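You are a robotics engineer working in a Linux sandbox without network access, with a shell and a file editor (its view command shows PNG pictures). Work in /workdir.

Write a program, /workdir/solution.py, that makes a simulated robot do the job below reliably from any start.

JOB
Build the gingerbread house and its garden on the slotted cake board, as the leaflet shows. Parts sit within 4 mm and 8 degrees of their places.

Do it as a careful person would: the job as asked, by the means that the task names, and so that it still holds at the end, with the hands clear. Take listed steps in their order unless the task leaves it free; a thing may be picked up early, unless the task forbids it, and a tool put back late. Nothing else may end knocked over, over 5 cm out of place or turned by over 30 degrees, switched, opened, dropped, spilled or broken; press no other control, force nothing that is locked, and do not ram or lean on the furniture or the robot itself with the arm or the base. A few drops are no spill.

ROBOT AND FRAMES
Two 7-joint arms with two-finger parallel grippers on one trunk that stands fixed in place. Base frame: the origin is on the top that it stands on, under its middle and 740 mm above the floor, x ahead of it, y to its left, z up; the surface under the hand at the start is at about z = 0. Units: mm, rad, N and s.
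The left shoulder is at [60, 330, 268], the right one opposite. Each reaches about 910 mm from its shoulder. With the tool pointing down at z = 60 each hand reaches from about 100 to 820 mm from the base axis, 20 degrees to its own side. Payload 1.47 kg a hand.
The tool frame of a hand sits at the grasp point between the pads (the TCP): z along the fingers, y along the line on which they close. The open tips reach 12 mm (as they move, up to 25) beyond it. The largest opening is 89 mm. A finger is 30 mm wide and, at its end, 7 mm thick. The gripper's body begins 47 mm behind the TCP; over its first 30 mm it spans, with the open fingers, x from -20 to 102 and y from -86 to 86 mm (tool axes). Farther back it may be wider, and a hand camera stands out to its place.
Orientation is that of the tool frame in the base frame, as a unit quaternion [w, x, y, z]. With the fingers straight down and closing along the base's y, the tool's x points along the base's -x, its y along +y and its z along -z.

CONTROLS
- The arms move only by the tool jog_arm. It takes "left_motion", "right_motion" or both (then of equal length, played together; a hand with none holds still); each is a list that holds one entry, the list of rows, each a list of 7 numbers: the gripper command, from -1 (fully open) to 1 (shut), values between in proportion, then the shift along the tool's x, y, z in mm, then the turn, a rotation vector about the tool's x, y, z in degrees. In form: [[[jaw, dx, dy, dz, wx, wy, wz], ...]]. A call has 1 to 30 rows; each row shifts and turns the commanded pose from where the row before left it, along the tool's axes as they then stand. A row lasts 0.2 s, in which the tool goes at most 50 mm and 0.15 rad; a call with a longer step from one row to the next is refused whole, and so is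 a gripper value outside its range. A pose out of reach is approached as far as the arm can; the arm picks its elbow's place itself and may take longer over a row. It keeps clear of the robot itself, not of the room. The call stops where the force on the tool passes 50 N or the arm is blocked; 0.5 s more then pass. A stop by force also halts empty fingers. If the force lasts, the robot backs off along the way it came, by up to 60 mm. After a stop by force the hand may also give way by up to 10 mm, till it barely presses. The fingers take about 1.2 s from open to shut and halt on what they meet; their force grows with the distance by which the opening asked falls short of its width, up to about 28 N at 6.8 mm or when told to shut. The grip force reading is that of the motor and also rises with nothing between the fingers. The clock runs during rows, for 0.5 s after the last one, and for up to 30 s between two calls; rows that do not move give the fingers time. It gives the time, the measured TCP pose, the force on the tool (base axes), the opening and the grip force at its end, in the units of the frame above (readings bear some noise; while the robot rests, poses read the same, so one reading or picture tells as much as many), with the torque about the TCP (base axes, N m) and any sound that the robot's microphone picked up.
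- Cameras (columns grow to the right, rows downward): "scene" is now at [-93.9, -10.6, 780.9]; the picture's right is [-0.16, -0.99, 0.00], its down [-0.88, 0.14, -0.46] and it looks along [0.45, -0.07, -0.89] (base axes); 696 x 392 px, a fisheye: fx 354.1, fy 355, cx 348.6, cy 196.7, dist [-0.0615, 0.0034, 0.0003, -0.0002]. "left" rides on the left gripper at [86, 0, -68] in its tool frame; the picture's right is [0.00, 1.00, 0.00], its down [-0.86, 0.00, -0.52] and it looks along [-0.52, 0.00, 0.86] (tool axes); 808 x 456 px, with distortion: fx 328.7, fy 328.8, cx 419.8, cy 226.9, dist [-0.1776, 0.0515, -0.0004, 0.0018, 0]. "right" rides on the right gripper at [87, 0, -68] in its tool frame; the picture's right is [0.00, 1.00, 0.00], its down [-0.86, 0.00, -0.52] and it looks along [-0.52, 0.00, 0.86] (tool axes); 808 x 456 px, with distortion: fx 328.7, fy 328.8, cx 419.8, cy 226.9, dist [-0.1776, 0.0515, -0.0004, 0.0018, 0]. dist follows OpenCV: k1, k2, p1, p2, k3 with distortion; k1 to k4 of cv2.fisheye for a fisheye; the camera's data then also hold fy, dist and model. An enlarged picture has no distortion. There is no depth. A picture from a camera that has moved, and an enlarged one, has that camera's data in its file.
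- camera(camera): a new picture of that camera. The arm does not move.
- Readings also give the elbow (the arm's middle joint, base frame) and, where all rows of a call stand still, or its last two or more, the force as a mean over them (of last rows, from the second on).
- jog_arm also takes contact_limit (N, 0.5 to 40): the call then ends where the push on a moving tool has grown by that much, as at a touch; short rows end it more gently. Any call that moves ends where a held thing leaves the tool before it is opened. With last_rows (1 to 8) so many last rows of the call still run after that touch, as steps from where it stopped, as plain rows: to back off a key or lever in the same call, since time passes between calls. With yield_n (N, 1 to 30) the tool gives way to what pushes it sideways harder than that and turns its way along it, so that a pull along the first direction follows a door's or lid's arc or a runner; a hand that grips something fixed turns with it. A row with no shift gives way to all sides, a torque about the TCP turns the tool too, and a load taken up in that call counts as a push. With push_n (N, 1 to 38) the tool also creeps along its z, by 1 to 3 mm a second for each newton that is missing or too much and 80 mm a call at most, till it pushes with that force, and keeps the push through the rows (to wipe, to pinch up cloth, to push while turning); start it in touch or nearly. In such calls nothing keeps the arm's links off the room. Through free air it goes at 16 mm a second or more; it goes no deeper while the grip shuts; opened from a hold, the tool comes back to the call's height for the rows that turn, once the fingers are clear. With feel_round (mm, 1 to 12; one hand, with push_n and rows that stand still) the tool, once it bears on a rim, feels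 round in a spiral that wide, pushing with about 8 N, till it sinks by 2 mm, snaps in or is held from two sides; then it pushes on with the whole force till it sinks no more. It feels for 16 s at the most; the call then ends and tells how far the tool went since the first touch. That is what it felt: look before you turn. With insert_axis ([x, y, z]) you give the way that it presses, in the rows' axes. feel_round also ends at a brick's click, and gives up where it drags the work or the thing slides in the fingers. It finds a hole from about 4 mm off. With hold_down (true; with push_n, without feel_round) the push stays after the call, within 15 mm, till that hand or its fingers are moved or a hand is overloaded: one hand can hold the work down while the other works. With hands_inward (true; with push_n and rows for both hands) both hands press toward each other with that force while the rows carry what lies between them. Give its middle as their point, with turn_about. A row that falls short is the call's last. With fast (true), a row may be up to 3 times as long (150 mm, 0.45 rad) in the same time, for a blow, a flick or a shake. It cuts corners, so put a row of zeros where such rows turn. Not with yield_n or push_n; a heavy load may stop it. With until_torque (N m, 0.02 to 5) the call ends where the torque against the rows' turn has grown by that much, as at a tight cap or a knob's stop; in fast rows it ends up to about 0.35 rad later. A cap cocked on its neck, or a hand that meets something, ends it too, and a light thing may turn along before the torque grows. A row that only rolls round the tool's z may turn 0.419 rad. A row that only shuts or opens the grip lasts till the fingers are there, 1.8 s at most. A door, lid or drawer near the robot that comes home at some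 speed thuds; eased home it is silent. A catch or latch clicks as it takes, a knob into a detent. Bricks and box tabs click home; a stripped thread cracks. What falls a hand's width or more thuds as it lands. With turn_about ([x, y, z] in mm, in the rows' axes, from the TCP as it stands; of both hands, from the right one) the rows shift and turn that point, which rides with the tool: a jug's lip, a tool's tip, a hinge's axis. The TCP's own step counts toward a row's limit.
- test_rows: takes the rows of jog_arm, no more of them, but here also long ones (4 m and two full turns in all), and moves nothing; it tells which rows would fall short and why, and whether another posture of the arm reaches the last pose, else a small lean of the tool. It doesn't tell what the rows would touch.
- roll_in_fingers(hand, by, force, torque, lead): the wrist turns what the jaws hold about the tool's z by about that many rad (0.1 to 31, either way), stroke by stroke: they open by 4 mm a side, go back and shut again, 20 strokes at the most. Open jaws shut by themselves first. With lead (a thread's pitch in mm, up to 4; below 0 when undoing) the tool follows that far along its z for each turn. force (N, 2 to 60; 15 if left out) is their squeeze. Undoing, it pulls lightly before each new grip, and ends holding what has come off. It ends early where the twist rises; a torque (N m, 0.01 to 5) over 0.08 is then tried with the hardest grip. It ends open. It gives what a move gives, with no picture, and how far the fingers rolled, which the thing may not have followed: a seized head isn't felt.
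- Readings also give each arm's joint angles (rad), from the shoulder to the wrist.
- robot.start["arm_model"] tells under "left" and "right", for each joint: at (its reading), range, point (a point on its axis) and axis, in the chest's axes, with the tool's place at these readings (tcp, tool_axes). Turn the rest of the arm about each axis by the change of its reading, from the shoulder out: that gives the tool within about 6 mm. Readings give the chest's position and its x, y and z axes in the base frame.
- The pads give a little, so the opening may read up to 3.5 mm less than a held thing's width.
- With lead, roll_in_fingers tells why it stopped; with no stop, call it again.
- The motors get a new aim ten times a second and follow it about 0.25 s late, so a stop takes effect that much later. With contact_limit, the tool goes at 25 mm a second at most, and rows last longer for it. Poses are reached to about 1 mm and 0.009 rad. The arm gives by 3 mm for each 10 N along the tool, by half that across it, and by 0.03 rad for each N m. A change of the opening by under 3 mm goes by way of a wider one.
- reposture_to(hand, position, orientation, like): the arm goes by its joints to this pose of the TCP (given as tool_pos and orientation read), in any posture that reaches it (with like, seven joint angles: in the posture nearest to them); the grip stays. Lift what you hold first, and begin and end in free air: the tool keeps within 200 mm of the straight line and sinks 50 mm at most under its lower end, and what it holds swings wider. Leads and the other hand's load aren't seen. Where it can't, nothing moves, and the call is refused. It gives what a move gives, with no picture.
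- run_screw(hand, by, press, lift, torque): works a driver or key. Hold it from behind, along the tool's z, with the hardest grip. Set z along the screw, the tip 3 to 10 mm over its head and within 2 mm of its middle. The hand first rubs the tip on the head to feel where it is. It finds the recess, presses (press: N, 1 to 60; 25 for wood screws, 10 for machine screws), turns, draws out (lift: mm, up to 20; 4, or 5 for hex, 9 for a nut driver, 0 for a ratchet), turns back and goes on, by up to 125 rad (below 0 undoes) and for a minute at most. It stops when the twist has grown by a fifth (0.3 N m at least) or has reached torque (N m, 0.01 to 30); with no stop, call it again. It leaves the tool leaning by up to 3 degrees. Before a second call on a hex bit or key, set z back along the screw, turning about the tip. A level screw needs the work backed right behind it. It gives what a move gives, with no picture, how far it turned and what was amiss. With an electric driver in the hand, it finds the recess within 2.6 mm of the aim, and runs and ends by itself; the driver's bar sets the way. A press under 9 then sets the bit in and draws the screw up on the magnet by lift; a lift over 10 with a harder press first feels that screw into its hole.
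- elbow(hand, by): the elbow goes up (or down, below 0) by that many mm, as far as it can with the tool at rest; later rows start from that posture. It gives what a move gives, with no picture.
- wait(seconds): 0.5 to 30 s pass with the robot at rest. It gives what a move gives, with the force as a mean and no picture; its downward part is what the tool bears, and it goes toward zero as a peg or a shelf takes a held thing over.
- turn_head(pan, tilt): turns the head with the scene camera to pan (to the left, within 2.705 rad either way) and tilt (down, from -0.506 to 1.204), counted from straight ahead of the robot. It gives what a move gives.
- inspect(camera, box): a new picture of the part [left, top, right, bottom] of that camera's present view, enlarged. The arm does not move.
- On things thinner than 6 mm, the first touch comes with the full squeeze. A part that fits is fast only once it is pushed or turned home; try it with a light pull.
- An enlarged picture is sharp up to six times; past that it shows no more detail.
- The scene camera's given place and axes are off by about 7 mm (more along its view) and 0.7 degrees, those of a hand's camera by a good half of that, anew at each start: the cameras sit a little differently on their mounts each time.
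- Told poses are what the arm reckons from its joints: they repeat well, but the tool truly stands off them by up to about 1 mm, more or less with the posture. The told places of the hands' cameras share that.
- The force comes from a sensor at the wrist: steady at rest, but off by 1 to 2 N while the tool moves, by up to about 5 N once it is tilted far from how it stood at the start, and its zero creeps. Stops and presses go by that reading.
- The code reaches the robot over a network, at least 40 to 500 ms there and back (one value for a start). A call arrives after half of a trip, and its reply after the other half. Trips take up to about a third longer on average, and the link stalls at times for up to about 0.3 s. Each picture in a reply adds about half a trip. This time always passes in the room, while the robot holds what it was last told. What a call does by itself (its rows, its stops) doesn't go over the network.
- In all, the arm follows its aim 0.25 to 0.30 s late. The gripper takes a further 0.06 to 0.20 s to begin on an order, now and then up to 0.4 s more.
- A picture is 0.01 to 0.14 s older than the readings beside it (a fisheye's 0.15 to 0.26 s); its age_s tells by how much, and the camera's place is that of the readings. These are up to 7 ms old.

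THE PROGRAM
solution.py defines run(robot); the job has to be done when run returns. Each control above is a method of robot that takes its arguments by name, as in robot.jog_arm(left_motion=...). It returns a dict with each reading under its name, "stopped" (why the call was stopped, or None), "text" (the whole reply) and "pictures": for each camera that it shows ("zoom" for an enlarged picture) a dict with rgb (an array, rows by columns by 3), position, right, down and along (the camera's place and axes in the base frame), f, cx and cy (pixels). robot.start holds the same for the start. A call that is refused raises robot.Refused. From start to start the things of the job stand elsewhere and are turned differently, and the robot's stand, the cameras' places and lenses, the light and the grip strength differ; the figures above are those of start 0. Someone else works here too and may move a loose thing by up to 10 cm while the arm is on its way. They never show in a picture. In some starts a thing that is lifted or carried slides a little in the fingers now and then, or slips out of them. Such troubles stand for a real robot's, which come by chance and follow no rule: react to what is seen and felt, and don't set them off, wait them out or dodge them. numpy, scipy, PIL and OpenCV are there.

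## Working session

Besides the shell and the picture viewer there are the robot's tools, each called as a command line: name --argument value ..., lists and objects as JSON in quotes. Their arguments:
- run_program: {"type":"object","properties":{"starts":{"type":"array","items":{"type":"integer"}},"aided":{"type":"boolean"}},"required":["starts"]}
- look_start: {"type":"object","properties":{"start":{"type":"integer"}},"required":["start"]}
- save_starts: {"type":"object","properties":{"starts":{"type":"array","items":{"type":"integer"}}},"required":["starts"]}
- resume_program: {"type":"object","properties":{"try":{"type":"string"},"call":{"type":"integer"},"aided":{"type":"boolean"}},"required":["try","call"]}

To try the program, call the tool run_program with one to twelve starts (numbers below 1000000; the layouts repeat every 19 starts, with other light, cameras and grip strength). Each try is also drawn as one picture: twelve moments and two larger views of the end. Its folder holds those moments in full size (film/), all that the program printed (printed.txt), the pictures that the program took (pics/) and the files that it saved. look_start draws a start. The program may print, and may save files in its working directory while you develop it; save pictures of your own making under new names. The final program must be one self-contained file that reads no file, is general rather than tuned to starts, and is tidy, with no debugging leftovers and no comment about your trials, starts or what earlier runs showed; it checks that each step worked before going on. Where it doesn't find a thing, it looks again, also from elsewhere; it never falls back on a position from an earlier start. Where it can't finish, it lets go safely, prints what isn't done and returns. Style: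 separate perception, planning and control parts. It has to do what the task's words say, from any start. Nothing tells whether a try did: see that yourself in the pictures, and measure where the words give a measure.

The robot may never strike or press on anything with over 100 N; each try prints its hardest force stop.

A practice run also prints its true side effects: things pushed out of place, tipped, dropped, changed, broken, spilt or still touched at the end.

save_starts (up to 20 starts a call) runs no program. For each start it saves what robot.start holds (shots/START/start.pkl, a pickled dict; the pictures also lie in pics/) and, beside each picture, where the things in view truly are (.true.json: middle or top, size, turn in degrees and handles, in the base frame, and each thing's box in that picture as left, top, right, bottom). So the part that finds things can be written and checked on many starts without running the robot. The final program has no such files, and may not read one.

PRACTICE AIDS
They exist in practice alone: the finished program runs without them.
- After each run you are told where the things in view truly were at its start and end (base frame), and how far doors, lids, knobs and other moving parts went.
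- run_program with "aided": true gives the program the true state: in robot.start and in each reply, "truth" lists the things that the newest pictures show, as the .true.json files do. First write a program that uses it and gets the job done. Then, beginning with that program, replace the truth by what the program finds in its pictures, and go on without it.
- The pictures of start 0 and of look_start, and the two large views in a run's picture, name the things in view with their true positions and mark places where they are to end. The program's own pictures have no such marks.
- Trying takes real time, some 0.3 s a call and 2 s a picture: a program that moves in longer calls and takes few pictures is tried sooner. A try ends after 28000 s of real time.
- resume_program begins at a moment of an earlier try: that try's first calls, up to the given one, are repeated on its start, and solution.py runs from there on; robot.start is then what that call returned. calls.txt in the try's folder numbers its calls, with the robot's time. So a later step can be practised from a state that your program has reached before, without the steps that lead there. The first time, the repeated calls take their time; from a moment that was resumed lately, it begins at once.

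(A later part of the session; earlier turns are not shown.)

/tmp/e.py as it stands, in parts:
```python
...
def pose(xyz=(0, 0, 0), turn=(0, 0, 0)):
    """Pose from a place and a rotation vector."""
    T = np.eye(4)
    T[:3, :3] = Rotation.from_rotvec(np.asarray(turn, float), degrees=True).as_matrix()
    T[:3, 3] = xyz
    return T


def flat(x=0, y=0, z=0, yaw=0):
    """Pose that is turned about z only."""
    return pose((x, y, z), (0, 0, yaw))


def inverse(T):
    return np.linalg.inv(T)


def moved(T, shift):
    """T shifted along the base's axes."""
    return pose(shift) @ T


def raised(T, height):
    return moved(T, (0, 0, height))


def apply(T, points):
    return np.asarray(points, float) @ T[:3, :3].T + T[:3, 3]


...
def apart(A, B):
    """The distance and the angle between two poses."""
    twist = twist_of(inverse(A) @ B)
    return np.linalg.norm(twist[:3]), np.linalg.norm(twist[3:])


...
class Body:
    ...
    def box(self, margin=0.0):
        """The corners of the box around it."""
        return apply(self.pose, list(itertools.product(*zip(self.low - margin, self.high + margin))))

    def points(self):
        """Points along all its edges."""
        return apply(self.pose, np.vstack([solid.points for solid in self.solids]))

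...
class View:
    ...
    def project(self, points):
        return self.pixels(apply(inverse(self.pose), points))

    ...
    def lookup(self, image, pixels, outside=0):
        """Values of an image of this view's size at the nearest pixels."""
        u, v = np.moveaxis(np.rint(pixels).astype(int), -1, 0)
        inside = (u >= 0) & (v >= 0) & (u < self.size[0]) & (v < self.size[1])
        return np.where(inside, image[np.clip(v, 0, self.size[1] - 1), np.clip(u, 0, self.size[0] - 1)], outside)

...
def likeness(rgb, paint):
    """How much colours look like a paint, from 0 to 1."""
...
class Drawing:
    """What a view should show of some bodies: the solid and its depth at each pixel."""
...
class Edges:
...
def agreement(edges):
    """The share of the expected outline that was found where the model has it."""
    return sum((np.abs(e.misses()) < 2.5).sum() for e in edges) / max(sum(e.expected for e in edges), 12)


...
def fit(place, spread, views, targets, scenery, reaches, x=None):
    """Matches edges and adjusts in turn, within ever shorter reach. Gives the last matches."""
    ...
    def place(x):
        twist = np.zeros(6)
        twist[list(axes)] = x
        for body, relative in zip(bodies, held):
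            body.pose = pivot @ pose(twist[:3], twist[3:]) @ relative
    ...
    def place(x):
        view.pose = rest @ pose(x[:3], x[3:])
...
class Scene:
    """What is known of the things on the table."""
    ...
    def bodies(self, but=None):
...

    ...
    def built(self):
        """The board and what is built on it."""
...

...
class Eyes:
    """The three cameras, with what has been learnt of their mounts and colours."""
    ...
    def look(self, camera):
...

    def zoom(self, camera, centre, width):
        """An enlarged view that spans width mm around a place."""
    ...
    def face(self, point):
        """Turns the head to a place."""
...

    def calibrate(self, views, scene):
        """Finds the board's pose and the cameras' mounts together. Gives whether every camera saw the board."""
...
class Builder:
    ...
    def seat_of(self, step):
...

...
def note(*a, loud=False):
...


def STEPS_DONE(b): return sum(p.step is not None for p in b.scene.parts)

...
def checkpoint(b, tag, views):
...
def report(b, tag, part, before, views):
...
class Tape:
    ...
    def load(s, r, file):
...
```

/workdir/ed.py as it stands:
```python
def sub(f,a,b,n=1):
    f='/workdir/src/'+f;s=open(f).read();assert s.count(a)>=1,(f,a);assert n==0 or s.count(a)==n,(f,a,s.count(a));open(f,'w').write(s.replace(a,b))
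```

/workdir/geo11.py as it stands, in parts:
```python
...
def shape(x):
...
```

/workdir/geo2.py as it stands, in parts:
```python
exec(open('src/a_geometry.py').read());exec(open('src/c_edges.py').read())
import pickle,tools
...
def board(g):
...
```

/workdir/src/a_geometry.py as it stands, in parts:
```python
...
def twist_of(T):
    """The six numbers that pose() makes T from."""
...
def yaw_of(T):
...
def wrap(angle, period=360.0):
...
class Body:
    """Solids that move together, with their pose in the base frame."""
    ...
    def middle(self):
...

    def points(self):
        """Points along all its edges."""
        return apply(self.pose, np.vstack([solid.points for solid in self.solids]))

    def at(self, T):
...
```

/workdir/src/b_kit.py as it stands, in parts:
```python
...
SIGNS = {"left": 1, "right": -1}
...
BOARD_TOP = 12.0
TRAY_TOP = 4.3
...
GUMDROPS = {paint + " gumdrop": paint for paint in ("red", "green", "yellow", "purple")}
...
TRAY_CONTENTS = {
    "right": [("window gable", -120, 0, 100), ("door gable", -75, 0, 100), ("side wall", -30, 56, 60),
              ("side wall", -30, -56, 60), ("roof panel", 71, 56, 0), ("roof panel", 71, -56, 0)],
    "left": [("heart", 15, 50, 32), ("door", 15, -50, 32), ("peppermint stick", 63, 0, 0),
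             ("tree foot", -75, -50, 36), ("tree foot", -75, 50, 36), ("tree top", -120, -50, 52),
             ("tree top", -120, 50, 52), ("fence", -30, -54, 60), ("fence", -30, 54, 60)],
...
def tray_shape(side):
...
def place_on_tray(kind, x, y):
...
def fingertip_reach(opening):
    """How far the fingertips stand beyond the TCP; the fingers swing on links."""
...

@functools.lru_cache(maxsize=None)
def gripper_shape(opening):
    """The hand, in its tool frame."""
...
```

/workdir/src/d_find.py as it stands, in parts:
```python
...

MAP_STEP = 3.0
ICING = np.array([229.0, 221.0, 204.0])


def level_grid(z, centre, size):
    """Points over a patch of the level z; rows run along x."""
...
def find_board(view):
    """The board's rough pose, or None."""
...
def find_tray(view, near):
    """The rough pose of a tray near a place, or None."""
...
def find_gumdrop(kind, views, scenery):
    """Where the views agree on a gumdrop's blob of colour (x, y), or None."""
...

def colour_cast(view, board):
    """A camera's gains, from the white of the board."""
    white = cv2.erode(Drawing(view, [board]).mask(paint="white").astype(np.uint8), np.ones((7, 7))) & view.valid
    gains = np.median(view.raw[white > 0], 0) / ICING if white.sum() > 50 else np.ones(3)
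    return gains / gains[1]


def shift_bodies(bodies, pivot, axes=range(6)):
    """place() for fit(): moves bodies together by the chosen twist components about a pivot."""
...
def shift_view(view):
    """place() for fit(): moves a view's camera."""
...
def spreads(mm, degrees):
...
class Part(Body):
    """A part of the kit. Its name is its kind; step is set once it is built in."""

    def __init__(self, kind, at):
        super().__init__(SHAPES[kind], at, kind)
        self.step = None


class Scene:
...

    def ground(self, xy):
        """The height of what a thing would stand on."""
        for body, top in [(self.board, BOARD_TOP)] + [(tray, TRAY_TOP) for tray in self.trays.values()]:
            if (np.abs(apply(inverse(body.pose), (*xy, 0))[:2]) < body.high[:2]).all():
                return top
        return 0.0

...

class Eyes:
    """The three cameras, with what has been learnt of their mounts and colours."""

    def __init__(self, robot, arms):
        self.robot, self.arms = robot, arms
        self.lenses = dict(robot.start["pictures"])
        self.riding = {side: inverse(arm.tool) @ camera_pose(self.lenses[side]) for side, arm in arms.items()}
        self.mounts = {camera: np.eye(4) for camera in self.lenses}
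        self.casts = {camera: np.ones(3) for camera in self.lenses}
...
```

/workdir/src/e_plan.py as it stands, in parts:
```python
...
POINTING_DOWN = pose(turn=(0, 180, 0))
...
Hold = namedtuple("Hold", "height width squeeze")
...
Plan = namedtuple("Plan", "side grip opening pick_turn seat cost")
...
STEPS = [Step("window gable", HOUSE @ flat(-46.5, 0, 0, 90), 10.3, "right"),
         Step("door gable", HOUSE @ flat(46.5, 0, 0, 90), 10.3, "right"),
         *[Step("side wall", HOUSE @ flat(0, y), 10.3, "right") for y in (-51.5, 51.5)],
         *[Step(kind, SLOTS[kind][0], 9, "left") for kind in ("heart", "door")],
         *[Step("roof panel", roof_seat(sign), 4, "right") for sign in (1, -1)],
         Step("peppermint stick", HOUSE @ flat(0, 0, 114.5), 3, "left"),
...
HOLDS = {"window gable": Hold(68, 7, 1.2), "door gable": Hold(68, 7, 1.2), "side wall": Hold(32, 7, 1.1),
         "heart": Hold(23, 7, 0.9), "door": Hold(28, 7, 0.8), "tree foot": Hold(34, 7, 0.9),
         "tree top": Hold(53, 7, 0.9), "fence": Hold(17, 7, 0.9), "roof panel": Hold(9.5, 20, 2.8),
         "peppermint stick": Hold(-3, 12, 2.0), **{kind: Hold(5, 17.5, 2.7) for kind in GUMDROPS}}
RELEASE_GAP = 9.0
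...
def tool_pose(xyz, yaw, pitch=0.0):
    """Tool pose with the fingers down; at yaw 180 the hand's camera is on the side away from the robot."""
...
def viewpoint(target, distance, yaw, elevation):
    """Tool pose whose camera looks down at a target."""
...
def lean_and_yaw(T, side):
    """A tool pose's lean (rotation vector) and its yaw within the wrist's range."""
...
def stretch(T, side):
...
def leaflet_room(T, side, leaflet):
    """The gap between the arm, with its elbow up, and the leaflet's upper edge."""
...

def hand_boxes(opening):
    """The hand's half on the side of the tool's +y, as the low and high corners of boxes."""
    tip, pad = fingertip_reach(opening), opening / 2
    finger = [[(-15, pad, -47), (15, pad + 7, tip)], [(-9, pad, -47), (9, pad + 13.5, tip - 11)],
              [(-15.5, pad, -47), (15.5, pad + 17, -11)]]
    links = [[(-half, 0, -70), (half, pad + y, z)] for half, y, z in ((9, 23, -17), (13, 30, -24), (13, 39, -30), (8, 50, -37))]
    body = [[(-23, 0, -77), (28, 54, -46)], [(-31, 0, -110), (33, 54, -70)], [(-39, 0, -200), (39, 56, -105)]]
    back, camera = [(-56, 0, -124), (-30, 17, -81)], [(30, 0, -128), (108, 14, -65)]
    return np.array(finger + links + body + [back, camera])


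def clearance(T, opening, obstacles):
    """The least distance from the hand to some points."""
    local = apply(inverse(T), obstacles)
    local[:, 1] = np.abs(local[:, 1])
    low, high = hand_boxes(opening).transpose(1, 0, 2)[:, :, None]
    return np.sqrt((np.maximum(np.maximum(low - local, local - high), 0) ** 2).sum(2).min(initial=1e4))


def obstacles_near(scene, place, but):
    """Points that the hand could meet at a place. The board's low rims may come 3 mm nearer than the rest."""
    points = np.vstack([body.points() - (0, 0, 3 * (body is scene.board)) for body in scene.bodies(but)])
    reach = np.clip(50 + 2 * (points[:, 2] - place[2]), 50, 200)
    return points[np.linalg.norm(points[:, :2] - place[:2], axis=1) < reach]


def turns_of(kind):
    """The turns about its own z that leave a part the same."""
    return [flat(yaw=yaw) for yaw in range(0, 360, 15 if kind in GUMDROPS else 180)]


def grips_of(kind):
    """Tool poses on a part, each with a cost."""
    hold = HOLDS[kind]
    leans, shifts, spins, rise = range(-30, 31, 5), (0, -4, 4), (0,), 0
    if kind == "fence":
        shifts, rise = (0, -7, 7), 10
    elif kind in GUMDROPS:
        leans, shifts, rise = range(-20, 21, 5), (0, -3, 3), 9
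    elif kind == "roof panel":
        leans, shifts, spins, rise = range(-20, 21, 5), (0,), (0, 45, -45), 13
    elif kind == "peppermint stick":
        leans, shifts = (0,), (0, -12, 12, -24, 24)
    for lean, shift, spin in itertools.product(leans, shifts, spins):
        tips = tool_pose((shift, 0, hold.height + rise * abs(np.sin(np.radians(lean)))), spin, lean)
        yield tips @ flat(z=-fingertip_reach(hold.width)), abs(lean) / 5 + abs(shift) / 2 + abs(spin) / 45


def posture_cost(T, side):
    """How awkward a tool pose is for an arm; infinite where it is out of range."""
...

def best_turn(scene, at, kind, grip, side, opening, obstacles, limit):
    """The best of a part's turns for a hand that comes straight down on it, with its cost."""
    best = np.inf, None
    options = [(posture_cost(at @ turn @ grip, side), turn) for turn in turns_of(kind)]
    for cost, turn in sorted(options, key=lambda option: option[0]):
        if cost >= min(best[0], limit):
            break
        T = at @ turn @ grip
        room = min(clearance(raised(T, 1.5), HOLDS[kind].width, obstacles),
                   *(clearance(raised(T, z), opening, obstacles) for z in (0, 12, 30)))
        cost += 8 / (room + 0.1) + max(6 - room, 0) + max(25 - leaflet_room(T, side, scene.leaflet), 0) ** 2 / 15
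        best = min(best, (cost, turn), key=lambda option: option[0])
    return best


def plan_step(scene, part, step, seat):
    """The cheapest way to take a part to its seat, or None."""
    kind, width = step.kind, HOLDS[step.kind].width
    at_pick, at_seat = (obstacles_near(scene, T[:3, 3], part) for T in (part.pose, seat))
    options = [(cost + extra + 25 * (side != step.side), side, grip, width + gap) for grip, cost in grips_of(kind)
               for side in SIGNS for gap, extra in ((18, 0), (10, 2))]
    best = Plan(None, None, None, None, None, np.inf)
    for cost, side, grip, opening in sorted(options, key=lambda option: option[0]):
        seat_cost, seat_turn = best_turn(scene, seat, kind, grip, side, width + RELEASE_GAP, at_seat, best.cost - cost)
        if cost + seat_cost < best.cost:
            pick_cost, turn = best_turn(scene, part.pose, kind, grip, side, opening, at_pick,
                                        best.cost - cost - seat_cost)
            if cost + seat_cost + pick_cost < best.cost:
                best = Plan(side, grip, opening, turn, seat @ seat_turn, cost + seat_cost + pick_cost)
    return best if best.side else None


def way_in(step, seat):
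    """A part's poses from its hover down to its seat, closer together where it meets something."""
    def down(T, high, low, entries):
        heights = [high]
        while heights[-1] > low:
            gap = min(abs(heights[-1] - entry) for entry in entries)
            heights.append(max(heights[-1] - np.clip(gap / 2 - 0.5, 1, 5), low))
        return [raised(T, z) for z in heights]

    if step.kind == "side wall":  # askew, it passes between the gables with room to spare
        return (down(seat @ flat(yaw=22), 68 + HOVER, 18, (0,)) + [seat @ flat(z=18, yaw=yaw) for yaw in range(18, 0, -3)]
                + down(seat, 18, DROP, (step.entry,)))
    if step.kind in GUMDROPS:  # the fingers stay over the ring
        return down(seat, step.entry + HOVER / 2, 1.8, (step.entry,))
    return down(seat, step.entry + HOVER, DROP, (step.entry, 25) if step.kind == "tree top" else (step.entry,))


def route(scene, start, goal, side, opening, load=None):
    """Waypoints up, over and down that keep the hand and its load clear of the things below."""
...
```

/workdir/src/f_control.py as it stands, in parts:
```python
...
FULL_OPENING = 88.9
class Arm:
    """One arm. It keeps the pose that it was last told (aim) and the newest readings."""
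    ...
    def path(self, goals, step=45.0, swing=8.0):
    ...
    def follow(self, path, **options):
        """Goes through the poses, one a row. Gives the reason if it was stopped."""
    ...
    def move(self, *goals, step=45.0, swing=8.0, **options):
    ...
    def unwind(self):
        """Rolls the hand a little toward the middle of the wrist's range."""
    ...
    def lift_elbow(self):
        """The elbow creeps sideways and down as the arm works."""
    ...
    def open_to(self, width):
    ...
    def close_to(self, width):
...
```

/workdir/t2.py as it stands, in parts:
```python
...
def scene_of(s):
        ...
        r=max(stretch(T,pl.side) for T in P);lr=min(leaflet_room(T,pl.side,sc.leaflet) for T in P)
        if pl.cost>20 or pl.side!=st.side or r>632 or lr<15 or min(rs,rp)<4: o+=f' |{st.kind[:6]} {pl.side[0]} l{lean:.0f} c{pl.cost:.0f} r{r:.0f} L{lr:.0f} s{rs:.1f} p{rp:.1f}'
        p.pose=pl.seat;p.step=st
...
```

```bash
cd /workdir && cat > t9.py <<'E'
from t2 import *
for s in (8,10,3):
    sc=scene_of(s);print(s,sc.board.pose[:2,3])
    for st in STEPS:
        seat=sc.board.pose@st.seat;w=[p for p in sc.parts if p.name==st.kind and p.step is None]
        if not w: continue
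        p=min(w,key=lambda p:apart(p.pose,seat)[0])
        if st.kind in ('red gumdrop','green gumdrop'):
            res=[]
            for side in SIGNS:
              for lean in range(-30,31,5):
                for shift in (0,-4,4,-8,8):
                  g=tool_pose((shift,0,5+9*abs(np.sin(np.radians(lean)))),0,lean)@flat(z=-fingertip_reach(17.5))
                  for yaw in range(0,360,15):
                    T=seat@flat(yaw=yaw)@g;c=posture_cost(T,side)
                    if c<12 and leaflet_room(T,side,sc.leaflet)>15:
                        rooms={b.name:min(clearance(raised(T,z),26.5,b.points()[::2]) for z in (0,12)) for b in sc.parts if b.step and b.name in('heart','door','roof panel','peppermint stick') and (b.name!='roof panel' or (b.pose[1,3]-sc.board.pose[1,3])*st.seat[1,3]>0)}
                        res.append((round(min(rooms.values()),1),side,lean,shift,yaw,round(c,1),int(stretch(raised(T,50),side)),min(rooms,key=rooms.get)))
            res.sort(reverse=True);best=99
            for r in res:
                if r[5]+abs(r[3])/4<best-.5 and r[0]>1.5: best=r[5]+abs(r[3])/4;print('  ',st.kind,r)
        p.pose=seat;p.step=st
E
python3 t9.py | sed 's/np.float64//g'
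```

```text
8 [535. -90.]
   red gumdrop ((21.5), 'right', -25, -8, 210, (11.7), 636, 'heart')
   red gumdrop ((21.4), 'right', -20, -8, 210, (2.2), 613, 'heart')
   red gumdrop ((19.3), 'right', -15, -8, 210, (0.0), 589, 'door')
   red gumdrop ((17.6), 'right', -15, -4, 210, (0.0), 585, 'heart')
   red gumdrop ((13.8), 'right', -15, 0, 210, (0.0), 581, 'heart')
   green gumdrop ((20.9), 'right', -20, -8, 180, (6.2), 625, 'door')
   green gumdrop ((20.6), 'right', -15, -8, 180, (0.5), 602, 'door')
   green gumdrop ((16.8), 'right', -15, -4, 180, (0.2), 599, 'door')
   green gumdrop ((13.1), 'right', -15, 0, 180, (0.1), 595, 'door')
10 [580. -25.]
   red gumdrop ((17.0), 'right', -10, -8, 195, (9.1), 631, 'heart')
   red gumdrop ((16.0), 'right', -10, -4, 210, (7.5), 628, 'door')
   red gumdrop ((15.2), 'right', -5, -8, 195, (1.1), 607, 'roof panel')
   red gumdrop ((12.4), 'right', -5, -4, 195, (0.5), 603, 'heart')
   red gumdrop ((8.4), 'right', -5, 0, 195, (0.2), 599, 'heart')
   green gumdrop ((16.3), 'right', -5, -8, 195, (8.3), 630, 'door')
   green gumdrop ((16.3), 'left', -5, -8, 195, (4.3), 619, 'door')
   green gumdrop ((14.3), 'right', -5, -8, 150, (3.3), 616, 'door')
   green gumdrop ((12.5), 'left', -5, -4, 195, (3.4), 616, 'door')
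   green gumdrop ((11.8), 'right', -5, 0, 165, (3.3), 616, 'door')
   green gumdrop ((9.5), 'right', 0, 0, 165, (0.3), 598, 'roof panel')
3 [549.  -7.]
   red gumdrop ((19.3), 'left', 15, 8, 30, (8.2), 627, 'door')
   red gumdrop ((19.3), 'left', -15, -8, 210, (7.3), 627, 'door')
   red gumdrop ((17.6), 'left', 15, 4, 30, (7.4), 624, 'heart')
   red gumdrop ((17.6), 'left', -15, -4, 210, (6.4), 624, 'heart')
   red gumdrop ((17.0), 'right', -10, -8, 195, (2.0), 612, 'heart')
   red gumdrop ((16.0), 'right', -10, -4, 210, (1.4), 609, 'door')
   red gumdrop ((13.4), 'right', -10, 0, 210, (0.7), 605, 'heart')
   red gumdrop ((8.4), 'right', -5, 0, 195, (0.0), 580, 'heart')
   green gumdrop ((20.3), 'right', -10, -8, 180, (8.7), 630, 'door')
   green gumdrop ((20.3), 'left', -10, -8, 180, (1.8), 610, 'door')
   green gumdrop ((16.5), 'left', -10, -4, 180, (1.1), 607, 'door')
   green gumdrop ((13.8), 'right', -5, -4, 165, (0.5), 601, 'roof panel')
   green gumdrop ((12.8), 'left', -10, 0, 180, (0.6), 603, 'door')
   green gumdrop ((11.8), 'left', -5, 0, 165, (0.0), 584, 'door')
```

```bash
cd /workdir && cat > e1.py <<'E'
from ed import sub
sub('e_plan.py','''    """Points that the hand could meet at a place. The board's low rims may come 3 mm nearer than the rest."""
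    points = np.vstack([body.points() - (0, 0, 3 * (body is scene.board)) for body in scene.bodies(but)])
    reach = np.clip(50 + 2 * (points[:, 2] - place[2]), 50, 200)
    return points[np.linalg.norm(points[:, :2] - place[:2], axis=1) < reach]''','''    """Points that the hand could meet at a place: of the board's rims, which may come 3 mm nearer, and of the rest."""
    rest = np.vstack([body.points() for body in scene.bodies(but) if body is not scene.board])
    return [points[np.linalg.norm(points[:, :2] - place[:2], axis=1) < np.clip(50 + 2 * (points[:, 2] - place[2]), 50, 200)]
            for points in (scene.board.points() - (0, 0, 3), rest)]''')
sub('e_plan.py','''        room = min(clearance(raised(T, 1.5), HOLDS[kind].width, obstacles),
                   *(clearance(raised(T, z), opening, obstacles) for z in (0, 12, 30)))
        cost += 8 / (room + 0.1) + max(6 - room, 0) + max(25 - leaflet_room(T, side, scene.leaflet), 0) ** 2 / 15
''','''        cost += max(25 - leaflet_room(T, side, scene.leaflet), 0) ** 2 / 15
        for points, weight in zip(obstacles, (1, 3)):
            room = min(clearance(raised(T, 1.5), HOLDS[kind].width, points),
                       *(clearance(raised(T, z), opening, points) for z in (0, 10, 20, 35)))
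            cost += weight * (8 / (room + 0.1) + max(6 - room, 0))
''')
sub('e_plan.py','''        leans, shifts, rise = range(-20, 21, 5), (0, -3, 3), 9''','''        leans, shifts, rise = range(-20, 21, 5), (0, -4, 4, -7, 7), 9''')
sub('e_plan.py','''"tree top": Hold(53, 7, 0.9)''','''"tree top": Hold(55, 7, 0.9)''')
E
python3 e1.py; sed -i 's/pl.cost>20/pl.cost>30/; s/min(rs,rp)<4/min(rs,rp)<4.5/' t2.py; (python3 t2.py 0 > o0.txt & python3 t2.py 1 > o1.txt; wait); sort -n o0.txt o1.txt
```

```text
Still running in the background as job /tmp/bash_jobs.1000/39561eabc27d (pid 4294).
```

```bash
cd /workdir && kill -- -$(cat /tmp/bash_jobs.1000/39561eabc27d/pid); cat > e1.py <<'E'
from ed import sub
s=open('src/e_plan.py').read()
a=s.index('def clearance(');b=s.index('def turns_of')
s=s[:a]+'''def clearance(T, opening, points, heights=(0,)):
    """The least distance from some points to the hand, as that is raised to some heights."""
    local = apply(inverse(T), np.vstack([points - (0, 0, z) for z in heights]))
    local[:, 1] = np.abs(local[:, 1])
    low, high = hand_boxes(opening).transpose(1, 2, 0)[..., None]
    gaps = [np.maximum(np.maximum(a - x, x - b), 0) for a, b, x in zip(low, high, local.T)]
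    return np.sqrt(sum(gap * gap for gap in gaps).min(initial=1e4))


def obstacles_near(scene, place, but):
    """The topmost points around a place: of the board, whose rims may come 3 mm nearer, and of the rest."""
    def topmost(points):
        points = points[np.argsort(-points[:, 2])]
        points = points[np.unique(points[:, :2] // 2.5, axis=0, return_index=True)[1]]
        reach = np.clip(45 + 1.5 * (points[:, 2] - place[2]), 45, 150)
        return points[np.linalg.norm(points[:, :2] - place[:2], axis=1) < reach]

    return [topmost(scene.board.points() - (0, 0, 3)),
            topmost(np.vstack([body.points() for body in scene.bodies(but) if body is not scene.board]))]


'''+s[b:]
a=s.index('def best_turn(');b=s.index('def way_in')
s=s[:a]+'''def best_turn(scene, at, kind, grip, side, opening, obstacles, limit):
    """The best of a part's turns for a hand that comes straight down on it, with its cost."""
    best = np.inf, None
    options = [(posture_cost(at @ turn @ grip, side), turn) for turn in turns_of(kind)]
    for cost, turn in sorted(options, key=lambda option: option[0]):
        T = at @ turn @ grip
        for (points, weight), (width, heights) in itertools.product(
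                zip(obstacles, (0.6, 1.8)), ((HOLDS[kind].width, (1.5,)), (opening, (0, 12, 30)))):
            if cost < min(best[0], limit):
                room = clearance(T, width, points, heights)
                cost += weight * (max(8 / (room + 0.1) - 0.8, 0) + max(6 - room, 0))
        if cost < min(best[0], limit):
            cost += max(25 - leaflet_room(T, side, scene.leaflet), 0) ** 2 / 15
            best = min(best, (cost, turn), key=lambda option: option[0])
    return best


def plan_step(scene, part, step, seat):
    """The cheapest way to take a part to its seat, or None."""
    kind, width = step.kind, HOLDS[step.kind].width
    at_pick, at_seat = (obstacles_near(scene, T[:3, 3], part) for T in (part.pose, seat))
    options = [(cost + 25 * (side != step.side), side, grip) for grip, cost in grips_of(kind) for side in SIGNS]
    best = Plan(None, None, None, None, None, np.inf)
    for cost, side, grip in sorted(options, key=lambda option: option[0]):
        if cost >= best.cost:
            break
        seat_cost, seat_turn = best_turn(scene, seat, kind, grip, side, width + RELEASE_GAP, at_seat, best.cost - cost)
        for opening, so_far in ((width + 18, cost + seat_cost), (width + 10, cost + seat_cost + 2)):
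            if so_far < best.cost:
                pick_cost, turn = best_turn(scene, part.pose, kind, grip, side, opening, at_pick, best.cost - so_far)
                if so_far + pick_cost < best.cost:
                    best = Plan(side, grip, opening, turn, seat @ seat_turn, so_far + pick_cost)
    return best if best.side else None


'''+s[b:]
s=s.replace('def hand_boxes(','@functools.lru_cache(maxsize=None)\ndef hand_boxes(')
open('src/e_plan.py','w').write(s)
E
python3 e1.py; (timeout 550 python3 -u t2.py 0 > o0.txt & timeout 550 python3 -u t2.py 1 > o1.txt; wait); sort -n o0.txt o1.txt
```

```text
0  2s
1  - - |purple r l5 c30 r586 L68 s17.3 p50.6 2s
2  - 2s
3  2s
4  - 2s
5  - 2s
6  2s
7  - - 2s
8  2s
9  3s
10  |tree t l l5 c8 r612 L82 s4.3 p66.9 2s
11  - 2s
12  3s
13  3s
14  - 2s
15  2s
16  2s
17  2s
18  2sbash: kill: (-4294) - No such process
```

```bash
cd /workdir && python3 - <<'E'
import pickle,glob,numpy as np,re
for f in sorted(glob.glob('runs/019*/tape.pkl')):
    t=pickle.load(open(f,'rb'))['tape'];o=[];last={}
    for n,kw,r in t:
        if n=='elbow':
            s=kw['hand'];o.append('%s%.1f>%.1f(%d)'%(s[0],last[s+'_joint angles'][2],r[s+'_joint angles'][2],r[s+'_elbow'][2]-last[s+'_elbow'][2]))
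        last.update(r)
    print(f[9:-9],' '.join(o))
E
grep -h "^fits" runs/019*/log.txt | awk '{print $(NF-1), $NF}' | awk '$1<8' | sort | uniq -c | sort -k3 -n | head -12; grep -h "^fits" runs/019*/log.txt | sed 's/.*fits \[//; s/\].*//' | awk '{m=0;for(i=1;i<=NF;i++)if($i>m)m=$i; print $1,m}' | sort -n | head -8
```

```text
start1 
start10 r-0.5>-0.5(0) r-0.5>-0.5(0) r-0.4>-0.4(0) r-0.9>-0.9(0) r-0.5>-0.4(4) l-0.5>-0.5(0) l-0.6>-0.6(0) l-0.7>-0.7(0) l-0.8>-0.2(4)
start2 r-0.4>-0.4(0) r-0.5>-0.5(0) r-0.7>-0.7(0) r-0.4>-0.4(0) r-0.6>-0.4(4) l-0.4>-0.4(0) l-0.7>-0.7(0)
start3 l-0.9>-0.5(14) l-0.7>-0.7(0) l-0.7>-0.7(0) l-0.9>-0.7(4)
start4 r-0.4>-0.4(0) r-0.4>-0.4(0) r-0.5>-0.5(0) l-0.7>-0.7(0) l-0.5>-0.5(0) r-0.4>-0.4(0) l-1.9>-2.8(55) l-1.3>-0.6(73) l-0.7>-0.7(0) l-0.5>-0.3(5) l-0.4>-0.1(5)
start6 l-0.5>-0.5(0) l-0.5>-0.5(0) l-0.8>-0.8(0) l-0.7>-0.3(5)
start7 r-0.5>-0.5(0) l-0.4>-0.4(0) l-0.6>-0.4(5) l-0.6>-0.6(0) l-0.7>-0.7(0) l-0.8>-0.8(0) l-0.9>-0.7(4) l-1.1>-0.5(15)
start9 r-0.5>-0.3(4) r-0.5>-0.5(0) r-0.4>-0.4(0) r-0.5>-0.5(0) l-0.5>-0.5(0) l-0.8>-0.8(0) l-0.9>-0.4(5) l-0.4>-0.4(0) l-0.5>-0.4(4) l-0.5>-0.5(0)
      1 6.80 1.60
      1 6.70 1.70
      1 6.80 1.70
      4 6.80 1.80
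      1 6.80 1.90
      2 6.70 1.90
      1 6.60 2.00
      1 6.70 2.00
      1 6.80 2.00
      1 6.60 2.10
      1 6.70 2.10
      4 6.80 2.10
0.68 0.97
0.69 0.97
0.7 0.98
0.71 0.96
0.71 0.97
0.72 0.96
0.72 0.97
0.72 0.97
```

```bash
cd /workdir && cp -r src src_v19 && cat > e1.py <<'E'
from ed import sub
s=open('src/d_find.py').read()
s=s.replace('''def colour_cast(view, board):''','''def find_part(part, views, scenery, places):
    """The poses, the best first, at which a part that rests on one of some places covers unexplained paint."""
    paint, points = part.solids[0].paint, part.solids[0].points
    points = 0.8 * points[::len(points) // 40] + 0.2 * points.mean(0)
    yaws = np.arange(0, 180, 6)
    scores = np.zeros((len(yaws), len(places)))
    for view in views:
        painted = cv2.morphologyEx(likeness(view.rgb, paint), cv2.MORPH_CLOSE, np.ones((3, 3)))
        unknown = np.isin(Drawing(view, scenery).painted(), ("brown", "white", "paper", "black", "shell"))
        evidence = np.where(view.valid & ~unknown, 2 * painted - 1, 0)
        for k, yaw in enumerate(yaws):
            scores[k] += view.lookup(evidence, view.project(places[:, None] + apply(flat(yaw=yaw), points))).mean(1)
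    found = []
    for _ in range(3):
        k, i = np.unravel_index(scores.argmax(), scores.shape)
        found.append(flat(*places[i], yaws[k]))
        note("candidate", places[i], yaws[k], scores[k, i])  # DEV
        scores[np.ix_(np.abs(wrap(yaws - yaws[k], 180)) < 15, np.linalg.norm(places - places[i], axis=1) < 10)] = -np.inf
    return found


def colour_cast(view, board):''')
a=s.index('    def ground(self');b=s.index('class Eyes:')
s=s[:a]+'''    def ground(self, places):
        """The heights of what things at some places would stand on."""
        heights = np.zeros(np.shape(places)[:-1])
        for body, top in [(self.board, BOARD_TOP)] + [(tray, TRAY_TOP) for tray in self.trays.values()]:
            heights[body.covers(places)] = top
        return heights

    def group(self, base):
        """The board or a tray, with the parts on it."""
        return [base] + [part for part in self.parts if base.covers(part.middle)]

    def register(self, views):
        """Follows the board if it has slid, then sets the views' cameras right by it. Gives how well it fits."""
        known = self.board.pose
        place = shift_bodies(self.group(self.board), known, (0, 1, 5))
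        quality = agreement(fit(place, (3, 3, 1), views, [self.board], self.bodies(), (5, 2.5)))
        slid = apart(known, self.board.pose)
        if quality < SEEN or slid[0] < 2 and slid[1] < 0.7:
            place(np.zeros(3))
        else:  # DEV
            note("BOARD SLID", twist_of(inverse(known) @ self.board.pose))  # DEV
        if quality >= SEEN:
            for view in views:
                fit(shift_view(view), spreads(0.8, 0.12), [view], [self.board], self.bodies(), (2.5, 1.2))
        return quality

    def register_afresh(self, view):
        """The same for a camera that may be far off. Gives the board's edges in it, or None."""
        rough = find_board(view)
        if rough is None:
            return None
        seen = self.board.at(rough)
        fit(shift_bodies([seen], rough, (0, 1, 5)), (10, 10, 4), [view], [seen], [], (6, 3))
        view.pose = self.board.pose @ inverse(seen.pose) @ view.pose
        edges = fit(shift_view(view), spreads(4, 0.5), [view], [self.board], [], (3, 1.5, 1.2))
        return edges if agreement(edges) > 0.35 else None

    def settle(self, group, rough, views):
        """Moves a group so that its first body is at a rough pose, and fits it there. Gives whether it fits."""
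        if rough is None:
            return False
        known = group[0].pose
        shift_bodies(group, known)(twist_of(inverse(known) @ rough))
        edges = fit(shift_bodies(group, rough, (0, 1, 5)), (10, 10, 4), views, group, self.bodies(), (8, 4, 2, 1.5))
        note("settle", group[0].pose[:2, 3], yaw_of(group[0].pose), agreement(edges), "from", known[:2, 3])  # DEV
        if agreement(edges) < SEEN:
            shift_bodies(group, group[0].pose)(twist_of(inverse(group[0].pose) @ known))
        return agreement(edges) >= SEEN

    def locate_board(self, views):
        """Finds the board again, wherever it has got to."""
        return self.register(views) >= SEEN or any(self.settle(self.group(self.board), find_board(view), views)
                                                   for view in views)

    def locate_tray(self, side, views):
        """Finds a tray, with its parts."""
        if side in self.trays:
            group = self.group(self.trays[side])
        else:
            group = [Body(tray_shape(side))] + [Part(kind, place_on_tray(kind, x, y))
                                                for kind, x, y, _ in TRAY_CONTENTS[side]]
        near = apply(self.board.pose, (0, 300 * SIGNS[side], 0))
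        if any(self.settle(group, find_tray(view, near), views) for view in views) and side not in self.trays:
            self.trays[side] = group[0]
            self.parts += group[1:]

    def locate_gumdrop(self, kind, views):
        self.parts = [part for part in self.parts if part.name != kind]
        xy = find_gumdrop(kind, views, self.bodies())
        if xy is not None:
            self.parts.append(Part(kind, flat(*xy, self.ground((*xy, 0)))))
            self.refit(self.parts[-1], views, (5, 5, 0.1, 0.1, 0.1, 0.1), (5, 2.5))

    def locate_part(self, part, views):
        """Finds a part again: where it was, or around there. Gives whether it is seen."""
        places = level_grid(0, part.middle[:2], (280, 280)).reshape(-1, 3)
        places[:, 2] = self.ground(places) - part.low[2]
        guesses = [part.pose] + find_part(part, views, self.bodies(part), places)
        return self.best_fit(part, views, guesses, (4, 4, 3, 3, 2, 5), (6, 3, 1.5, 1.2)) > 0.45

    def refit(self, part, views, spread, reaches=(4, 2, 1.2), pivot=np.eye(4)):
        """Fits a part's pose, from where it is thought to be, about a pivot on it. Gives how well it fits."""
        edges = fit(shift_bodies([part], part.pose @ pivot), spread, views, [part], self.bodies(), reaches)
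        self.last = edges  # DEV
        return agreement(edges)

    def best_fit(self, part, views, guesses, *how):
        """Fits a part from one guess after another till one is good; a later one has to be clearly better."""
        best, best_pose = 0.0, guesses[0]
        for part.pose in guesses:
            quality = self.refit(part, views, *how)
            note("  guess", quality, part.middle, yaw_of(part.pose))  # DEV
            if quality > max(best + 0.08, 0.25):
                best, best_pose = quality, part.pose
                last = self.last  # DEV
            if best > 0.75:
                break
        part.pose = best_pose
        if best: self.last = last  # DEV
        return best


'''+s[b:]
s=s.replace('''MAP_STEP = 3.0
''','''MAP_STEP = 3.0
SEEN = 0.3  # a thing counts as seen if this share of its outline is found
''')
s=s.replace('''"""A part of the kit. Its name is its kind; step is set once it is built in."""''','''"""A part of the kit. Its name is its kind; step is set once it is taken for one."""''')
open('src/d_find.py','w').write(s)
sub('a_geometry.py','''    def points(self):''','''    def covers(self, places):
        """Whether places lie within its outline, as seen from above."""
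        return (np.abs(apply(inverse(self.pose), places)[..., :2]) < self.high[:2]).all(-1)

    def points(self):''')
E
python3 e1.py
```

```text
(no output)
```

```bash
cd /workdir && cat > src/g_build.py <<'E'


# ============================================================================
# Control: the work, step by step
# ============================================================================

TOUCH, FIRM = 3.0, 7.0  # contact limits: on the way to a seat, and inside its slot
SEATED = 3.7  # a part that is no higher than this over its seat drops home when it is let go
NUDGES = (0, 0, 0.7, -0.7, 1.2, -1.2)  # across the slot, try after try
ATTEMPTS = 5


class Trouble(Exception):
    """Something did not go as planned."""


class Builder:
    def __init__(self, robot):
        readings = dict(robot.start)
        self.arms = {side: Arm(robot, side, readings) for side in SIGNS}
        self.eyes = Eyes(robot, self.arms)
        self.scene = Scene()

    # ---- getting about ----

    def other(self, arm):
        return self.arms["left" if arm.side == "right" else "right"]

    def travel(self, arm, goal):
        stopped = arm.move(*route(self.scene, arm.aim, goal, arm.side, max(arm.asked, 20), arm.load))
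        note("travel", arm.side, goal[:3, 3], lean_and_yaw(goal, arm.side)[1], "miss", arm.miss, apart(arm.tool, goal)[1],  # DEV
             "stretch", stretch(goal, arm.side), "elbow", arm.readings[arm.side + "_elbow"], stopped)  # DEV
        if stopped or apart(arm.tool, goal)[0] > 6:
            raise Trouble(f"the {arm.side} arm did not get through ({stopped})")

    def watch(self, arm, target, distance=420):
        """Brings an idle arm to its side of the board, with its camera on a target."""
        goal = viewpoint(target, distance, 270 * SIGNS[arm.side], 45)
        arm.asked = FULL_OPENING
        if apart(arm.aim, goal)[0] > 40:
            self.travel(arm, goal)

    def make_room(self, arm, part, seat):
        """Has the other arm watch a seat from beyond all the places that this one has to pass."""
        farthest = min((T[1, 3] for T in (arm.aim, part.pose, seat)), key=lambda y: y * SIGNS[arm.side])
        self.watch(self.other(arm), (seat[0, 3], farthest, 50), 560 if part.name == "roof panel" else 420)

    def outermost_first(self):
        return sorted(self.arms.values(), key=lambda arm: (self.scene.board.pose[1, 3] - arm.aim[1, 3]) * SIGNS[arm.side])

    # ---- looking ----

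    def overlook(self, turn):
        """Views from high over both sides of the table, from another stand at each turn, and the head's."""
        centre, (x, y) = self.scene.board.pose[:3, 3], STANDS[turn % len(STANDS)]
        for arm in self.outermost_first():
            arm.asked = FULL_OPENING
            self.travel(arm, viewpoint(centre + (x, y * SIGNS[arm.side], 0), 430, 180 * SIGNS[arm.side], 78))
        views = {side: self.eyes.look(side) for side in SIGNS}
        return {**views, "scene": self.eyes.zoom("scene", centre + (-60, 250, 0), 1000)}

    def find_table_top(self):
        """Finds the board and the leaflet roughly, with the head."""
        for ahead in GLANCES:
            self.eyes.face(ahead)
            head = self.eyes.look("scene")
            board = find_board(head)
            if board is not None:
                self.scene.board.pose = board
                self.scene.locate_leaflet(head)
                return head
            for arm in self.arms.values():
                arm.move(moved(arm.aim, (0, 60 * SIGNS[arm.side], 20)))
        raise Trouble("the board was not found")

    def survey(self, turn):
        """Finds the things on the table and calibrates the cameras."""
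        scene, eyes = self.scene, self.eyes
        head = self.find_table_top()
        centre = scene.board.pose[:3, 3]
        for arm in self.arms.values():
            arm.unwind()
        overviews = self.overlook(turn)
        views = [overviews[side] for side in SIGNS] + [eyes.zoom(camera, centre, 440) for camera in overviews]
        for side, arm in self.arms.items():
            self.watch(self.other(arm), centre)
            self.travel(arm, viewpoint(centre + (10, 0, 0), 260, 95 * SIGNS[side], 62))
            views += [eyes.look(side), eyes.zoom(self.other(arm).side, centre, 420)]
        if not eyes.calibrate(views, scene):
            raise Trouble("the board was not seen well")
        for view in (head, overviews["scene"]):
            eyes.correct(view)
        scene.locate_leaflet(head)
        for side in SIGNS:
            scene.locate_tray(side, [overviews[side], overviews["scene"]])
        for kind in GUMDROPS:
            scene.locate_gumdrop(kind, list(overviews.values()))
        checkpoint(self, "survey", [*overviews.values(), head] + views)  # DEV
        if len(scene.trays) < len(SIGNS):
            raise Trouble("a tray was not found")

    def take_stock(self, step, turn):
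        """Looks over the table again for the part of a step."""
        scene, part = self.scene, self.scene.part_for(step)
        overviews = self.overlook(turn)
        views = list(overviews.values())
        if not scene.locate_board(views):
            raise Trouble("the board was not found")
        for side in SIGNS:
            scene.locate_tray(side, [overviews[side], overviews["scene"]])
        if step.kind in GUMDROPS:
            scene.locate_gumdrop(step.kind, views)
            checkpoint(self, "stock " + step.kind, views)  # DEV
        else:
            side = "left" if part.middle[1] > scene.board.middle[1] else "right"
            views = [self.eyes.zoom(camera, part.middle, 520) for camera in (side, "scene")]
            before = part.pose  # DEV
            found = scene.locate_part(part, views)
            report(self, "stock", part, before, views)  # DEV
            if not found:
                raise Trouble("it was not found")

    def spot(self, arm, part, spread, least):
        """Fits a part that is about to be taken in the hand's own view."""
        views = [self.eyes.look(arm.side)]
        before = part.pose
        quality = self.scene.refit(part, views, spread)
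        report(self, "pre", part, before, views)  # DEV
        if quality < least:
            part.pose = before
            raise Trouble("it is not where it was")

    def look_round(self, arm, part):
        """Views of a part from three sides, set right by the board, and the tool's pose as they have it."""
        views = [self.eyes.look(arm.side)]
        views += [self.eyes.zoom(camera, part.middle, 340) for camera in ("scene", self.other(arm).side)]
        on_camera = inverse(views[0].pose) @ arm.tool
        fits = self.scene.register(views)
        if fits < SEEN and self.scene.board.covers(part.middle):
            self.scene.locate_board([self.eyes.look("scene"), self.eyes.look(self.other(arm).side)])
        note("fits", fits, "drift", twist_of(inverse(arm.tool) @ views[0].pose @ on_camera), "w", arm.opening, arm.squeeze)  # DEV
        return views, views[0].pose @ on_camera

    def measure(self, arm):
        """Finds the held part, which may have slid down in the fingers. Gives its pose on the tool as that is told."""
        part = arm.load
        views, tool = self.look_round(arm, part)
        held = tool @ arm.in_hand
        spread = (1, 0.8, 4, 0.6, 5, 5 if part.name == "roof panel" else 0.6)
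        guesses = [held @ flat(z=-slide) for slide in (0, 9, 18)]
        quality = self.scene.best_fit(part, views, guesses, spread, (6, 3, 1.5, 1.2), inverse(arm.in_hand) @ flat(z=12))
        report(self, "held", part, held, views)  # DEV
        if quality < SEEN or not arm.squeezes:
            raise Trouble("it was not seen in the hand")
        arm.in_hand = inverse(tool) @ part.pose
        return inverse(arm.tool) @ part.pose

    def check(self, arm, part, step, seat):
        """Makes sure that a part is at its seat."""
        on_board = inverse(self.scene.board.pose) @ seat
        views, _ = self.look_round(arm, part)
        part.pose = seat = self.scene.board.pose @ on_board
        spread = (0.5, 0.5, 1.5, 12, 12, 0.1) if step.kind in GUMDROPS else (2, 2, 2, 2, 2, 3)
        quality = self.scene.refit(part, views, spread, (4, 2, 1.2, 1.2))
        report(self, "placed", part, seat, views)  # DEV
        if quality < SEEN or np.linalg.norm(part.middle - part.at(seat).middle) > 3.3 or apart(part.pose, seat)[1] > 5.2:
            raise Trouble("it does not sit in its place")

    # ---- handling ----

    def approach(self, part, step):
        """Plans a step, brings the hand over the part and looks at it from there."""
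        anchor, on_anchor = self.scene.seat_of(step)
        plan = plan_step(self.scene, part, step, anchor.pose @ on_anchor)
        if plan is None:
            raise Trouble("it is out of reach")
        note("plan", plan.side, "grip", twist_of(plan.grip @ POINTING_DOWN), "open", plan.opening, "cost", plan.cost)  # DEV
        arm = self.arms[plan.side]
        part.pose = part.pose @ plan.pick_turn
        self.make_room(arm, part, anchor.pose @ on_anchor)
        arm.asked = plan.opening
        self.travel(arm, part.pose @ flat(z=overlap(part) + 35) @ plan.grip)
        arm.lift_elbow()
        self.make_room(arm, part, anchor.pose @ on_anchor)
        self.spot(arm, part, (3, 3, 0.3, 0.1, 0.1, 0.1) if step.kind in GUMDROPS else (2, 2, 0.3, 1, 0.3, 2), SEEN)
        return plan

    def pick(self, arm, part, plan, least):
        """Takes the part and lifts it a little."""
        hold, goal = HOLDS[part.name], part.pose @ plan.grip
        arm.move(part.pose @ flat(z=overlap(part) + 8) @ plan.grip)
        stopped = arm.move(goal, step=5, contact_limit=TOUCH)
        note("down", stopped and "STOPPED", arm.tool[:3, 3] - goal[:3, 3], arm.force)  # DEV
        if stopped and apart(arm.tool, goal)[0] > 3:
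            raise Trouble("the fingers met something")
        self.spot(arm, part, (1.5, 1.5, 0.3, 0.1, 0.1, 0.1), least)
        for extra in np.arange(8) * 0.1:
            arm.close_to(hold.width - hold.squeeze - extra)
            note("grip", arm.asked, arm.opening, arm.squeeze, arm.force)  # DEV
            if arm.squeeze > 1.5:
                break
            arm.open_to(plan.opening)
        else:
            raise Trouble("the fingers closed on nothing")
        x, _, z = (plan.grip @ inverse(arm.tool) @ part.pose)[:3, 3]
        arm.take(part, inverse(plan.grip) @ flat(x, 0, z))
        if arm.move(moved(arm.aim, 12 * part.pose[:3, 2]), step=4) or not arm.squeezes:
            raise Trouble("it did not come along")

    def lower(self, arm, step, anchor, on_anchor):
        """Carries the held part to a seat on another body and lowers it in. Gives whether it went in."""
        part, on_tool = arm.load, arm.in_hand
        for tries, nudge in enumerate(NUDGES, 1):
            for _ in range(3):
                hover = way_in(step, anchor.pose @ on_anchor)[0] @ inverse(on_tool)
                if np.linalg.norm((hover - arm.aim)[:2, 3]) > 8:
                    self.travel(arm, hover)
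                elif on_tool is not arm.in_hand and not retreated:
                    break
                on_tool, retreated = self.measure(arm), False
            seat = anchor.pose @ on_anchor
            way = [T @ inverse(on_tool) for T in way_in(step, seat @ flat(y=nudge))]
            stopped = arm.follow(arm.path(way[:1], 4, 3) + way[1:], contact_limit=TOUCH)
            height = (arm.tool @ on_tool - seat)[2, 3]
            note("lower", stopped and "STOPPED", arm.tool[:3, 3] - way[-1][:3, 3], arm.force, "w", arm.opening, "h", height)  # DEV
            if arm.load and 3 < height < step.entry - 1:
                stopped = arm.move(raised(arm.aim, way[-1][2, 3] - arm.aim[2, 3]), step=1.5, contact_limit=FIRM)
                height = (arm.tool @ on_tool - seat)[2, 3]
                note("push", stopped and "STOPPED", arm.tool[:3, 3] - way[-1][:3, 3], arm.force, "w", arm.opening, "h", height)  # DEV
            if not arm.load:
                raise Trouble("it slipped out")
            if height < SEATED:
                self.measure(arm)
                if (part.box() - part.at(anchor.pose @ on_anchor).box())[:, 2].max() < SEATED + 1.3:
                    return True
            if tries < len(NUDGES):
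                arm.follow([T for T in way[::-1] if T[2, 3] > arm.aim[2, 3] - 0.1][::2] + way[:1])
                retreated = True
        return False

    def let_go(self, arm, part):
        """Opens the fingers a little and draws them off a part."""
        arm.load = None
        arm.open_to(max(arm.asked, HOLDS[part.name].width + RELEASE_GAP))
        clear = moved(arm.aim, part.pose[:3, 2] * (overlap(part) + 5))
        arm.follow(arm.path([clear], 10) + [raised(clear, 30)])

    def back_off(self, part, step, home):
        """Clears the hands after a trouble; a part that is still held is put back where it stood."""
        for arm in self.arms.values():
            if arm.load and arm.squeezes:
                with contextlib.suppress(Trouble):
                    self.lower(arm, step, part.at(home), np.eye(4))
            if arm.load and arm.squeezes:
                arm.move(raised(arm.aim, -max(part.box()[:, 2].min(), 0)), step=5, contact_limit=TOUCH)
            if arm.asked < FULL_OPENING:
                self.let_go(arm, part)

    def place(self, step, wary):
        """One attempt at a step."""
        part = self.scene.part_for(step)
        if part is None:
            raise Trouble("it was not found")
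        home = part.pose
        try:
            plan = self.approach(part, step)
            arm = self.arms[plan.side]
            self.pick(arm, part, plan, 0.6 if wary else SEEN)
            home = arm.taken_at
            anchor, on_anchor = self.scene.seat_of(step)
            if not self.lower(arm, step, anchor, on_anchor @ plan.seat_turn):
                raise Trouble("it does not go into its seat")
        except Trouble as trouble:
            note("TROUBLE", step.kind, trouble, loud=True)  # DEV
            checkpoint(self, "trouble%d" % STEPS_DONE(self), [self.eyes.look(c) for c in ("left", "right", "scene")])  # DEV
            self.back_off(part, step, home)
            raise
        part.pose = anchor.pose @ on_anchor @ plan.seat_turn
        self.let_go(arm, part)
        self.check(arm, part, step, part.pose)

    def build(self, step, turn):
        if turn:
            self.take_stock(step, turn - 1)
        self.place(step, wary=turn == 0)

    def stand_clear(self):
        for arm in self.outermost_first():
            with contextlib.suppress(Trouble):
                self.watch(arm, self.scene.board.middle, 520)


def persist(action, *arguments):
    """Repeats an action, which is told the number of its turn, till it goes through."""
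    for turn in range(ATTEMPTS - 1):
        try:  # DEV
            return action(*arguments, turn)  # DEV
        except Trouble as trouble:  # DEV
            note("RETRY", trouble, loud=True)  # DEV
            continue  # DEV
        with contextlib.suppress(Trouble):
            return action(*arguments, turn)
    return action(*arguments, ATTEMPTS - 1)


def run(robot):
    builder = Builder(robot)
    to_do = list(STEPS)
    try:
        persist(builder.survey)
        while to_do:
            note("=====", to_do[0].kind, builder.arms["left"].readings["time"])  # DEV
            persist(builder.build, to_do[0])
            to_do.pop(0)
        print("The house and its garden are built.")
    except Trouble as trouble:
        print(f"Stopped at the {to_do[0].kind}: {trouble}. Not done: {', '.join(step.kind for step in to_do)}.")
    builder.stand_clear()
E
```

```text
(no output)
```

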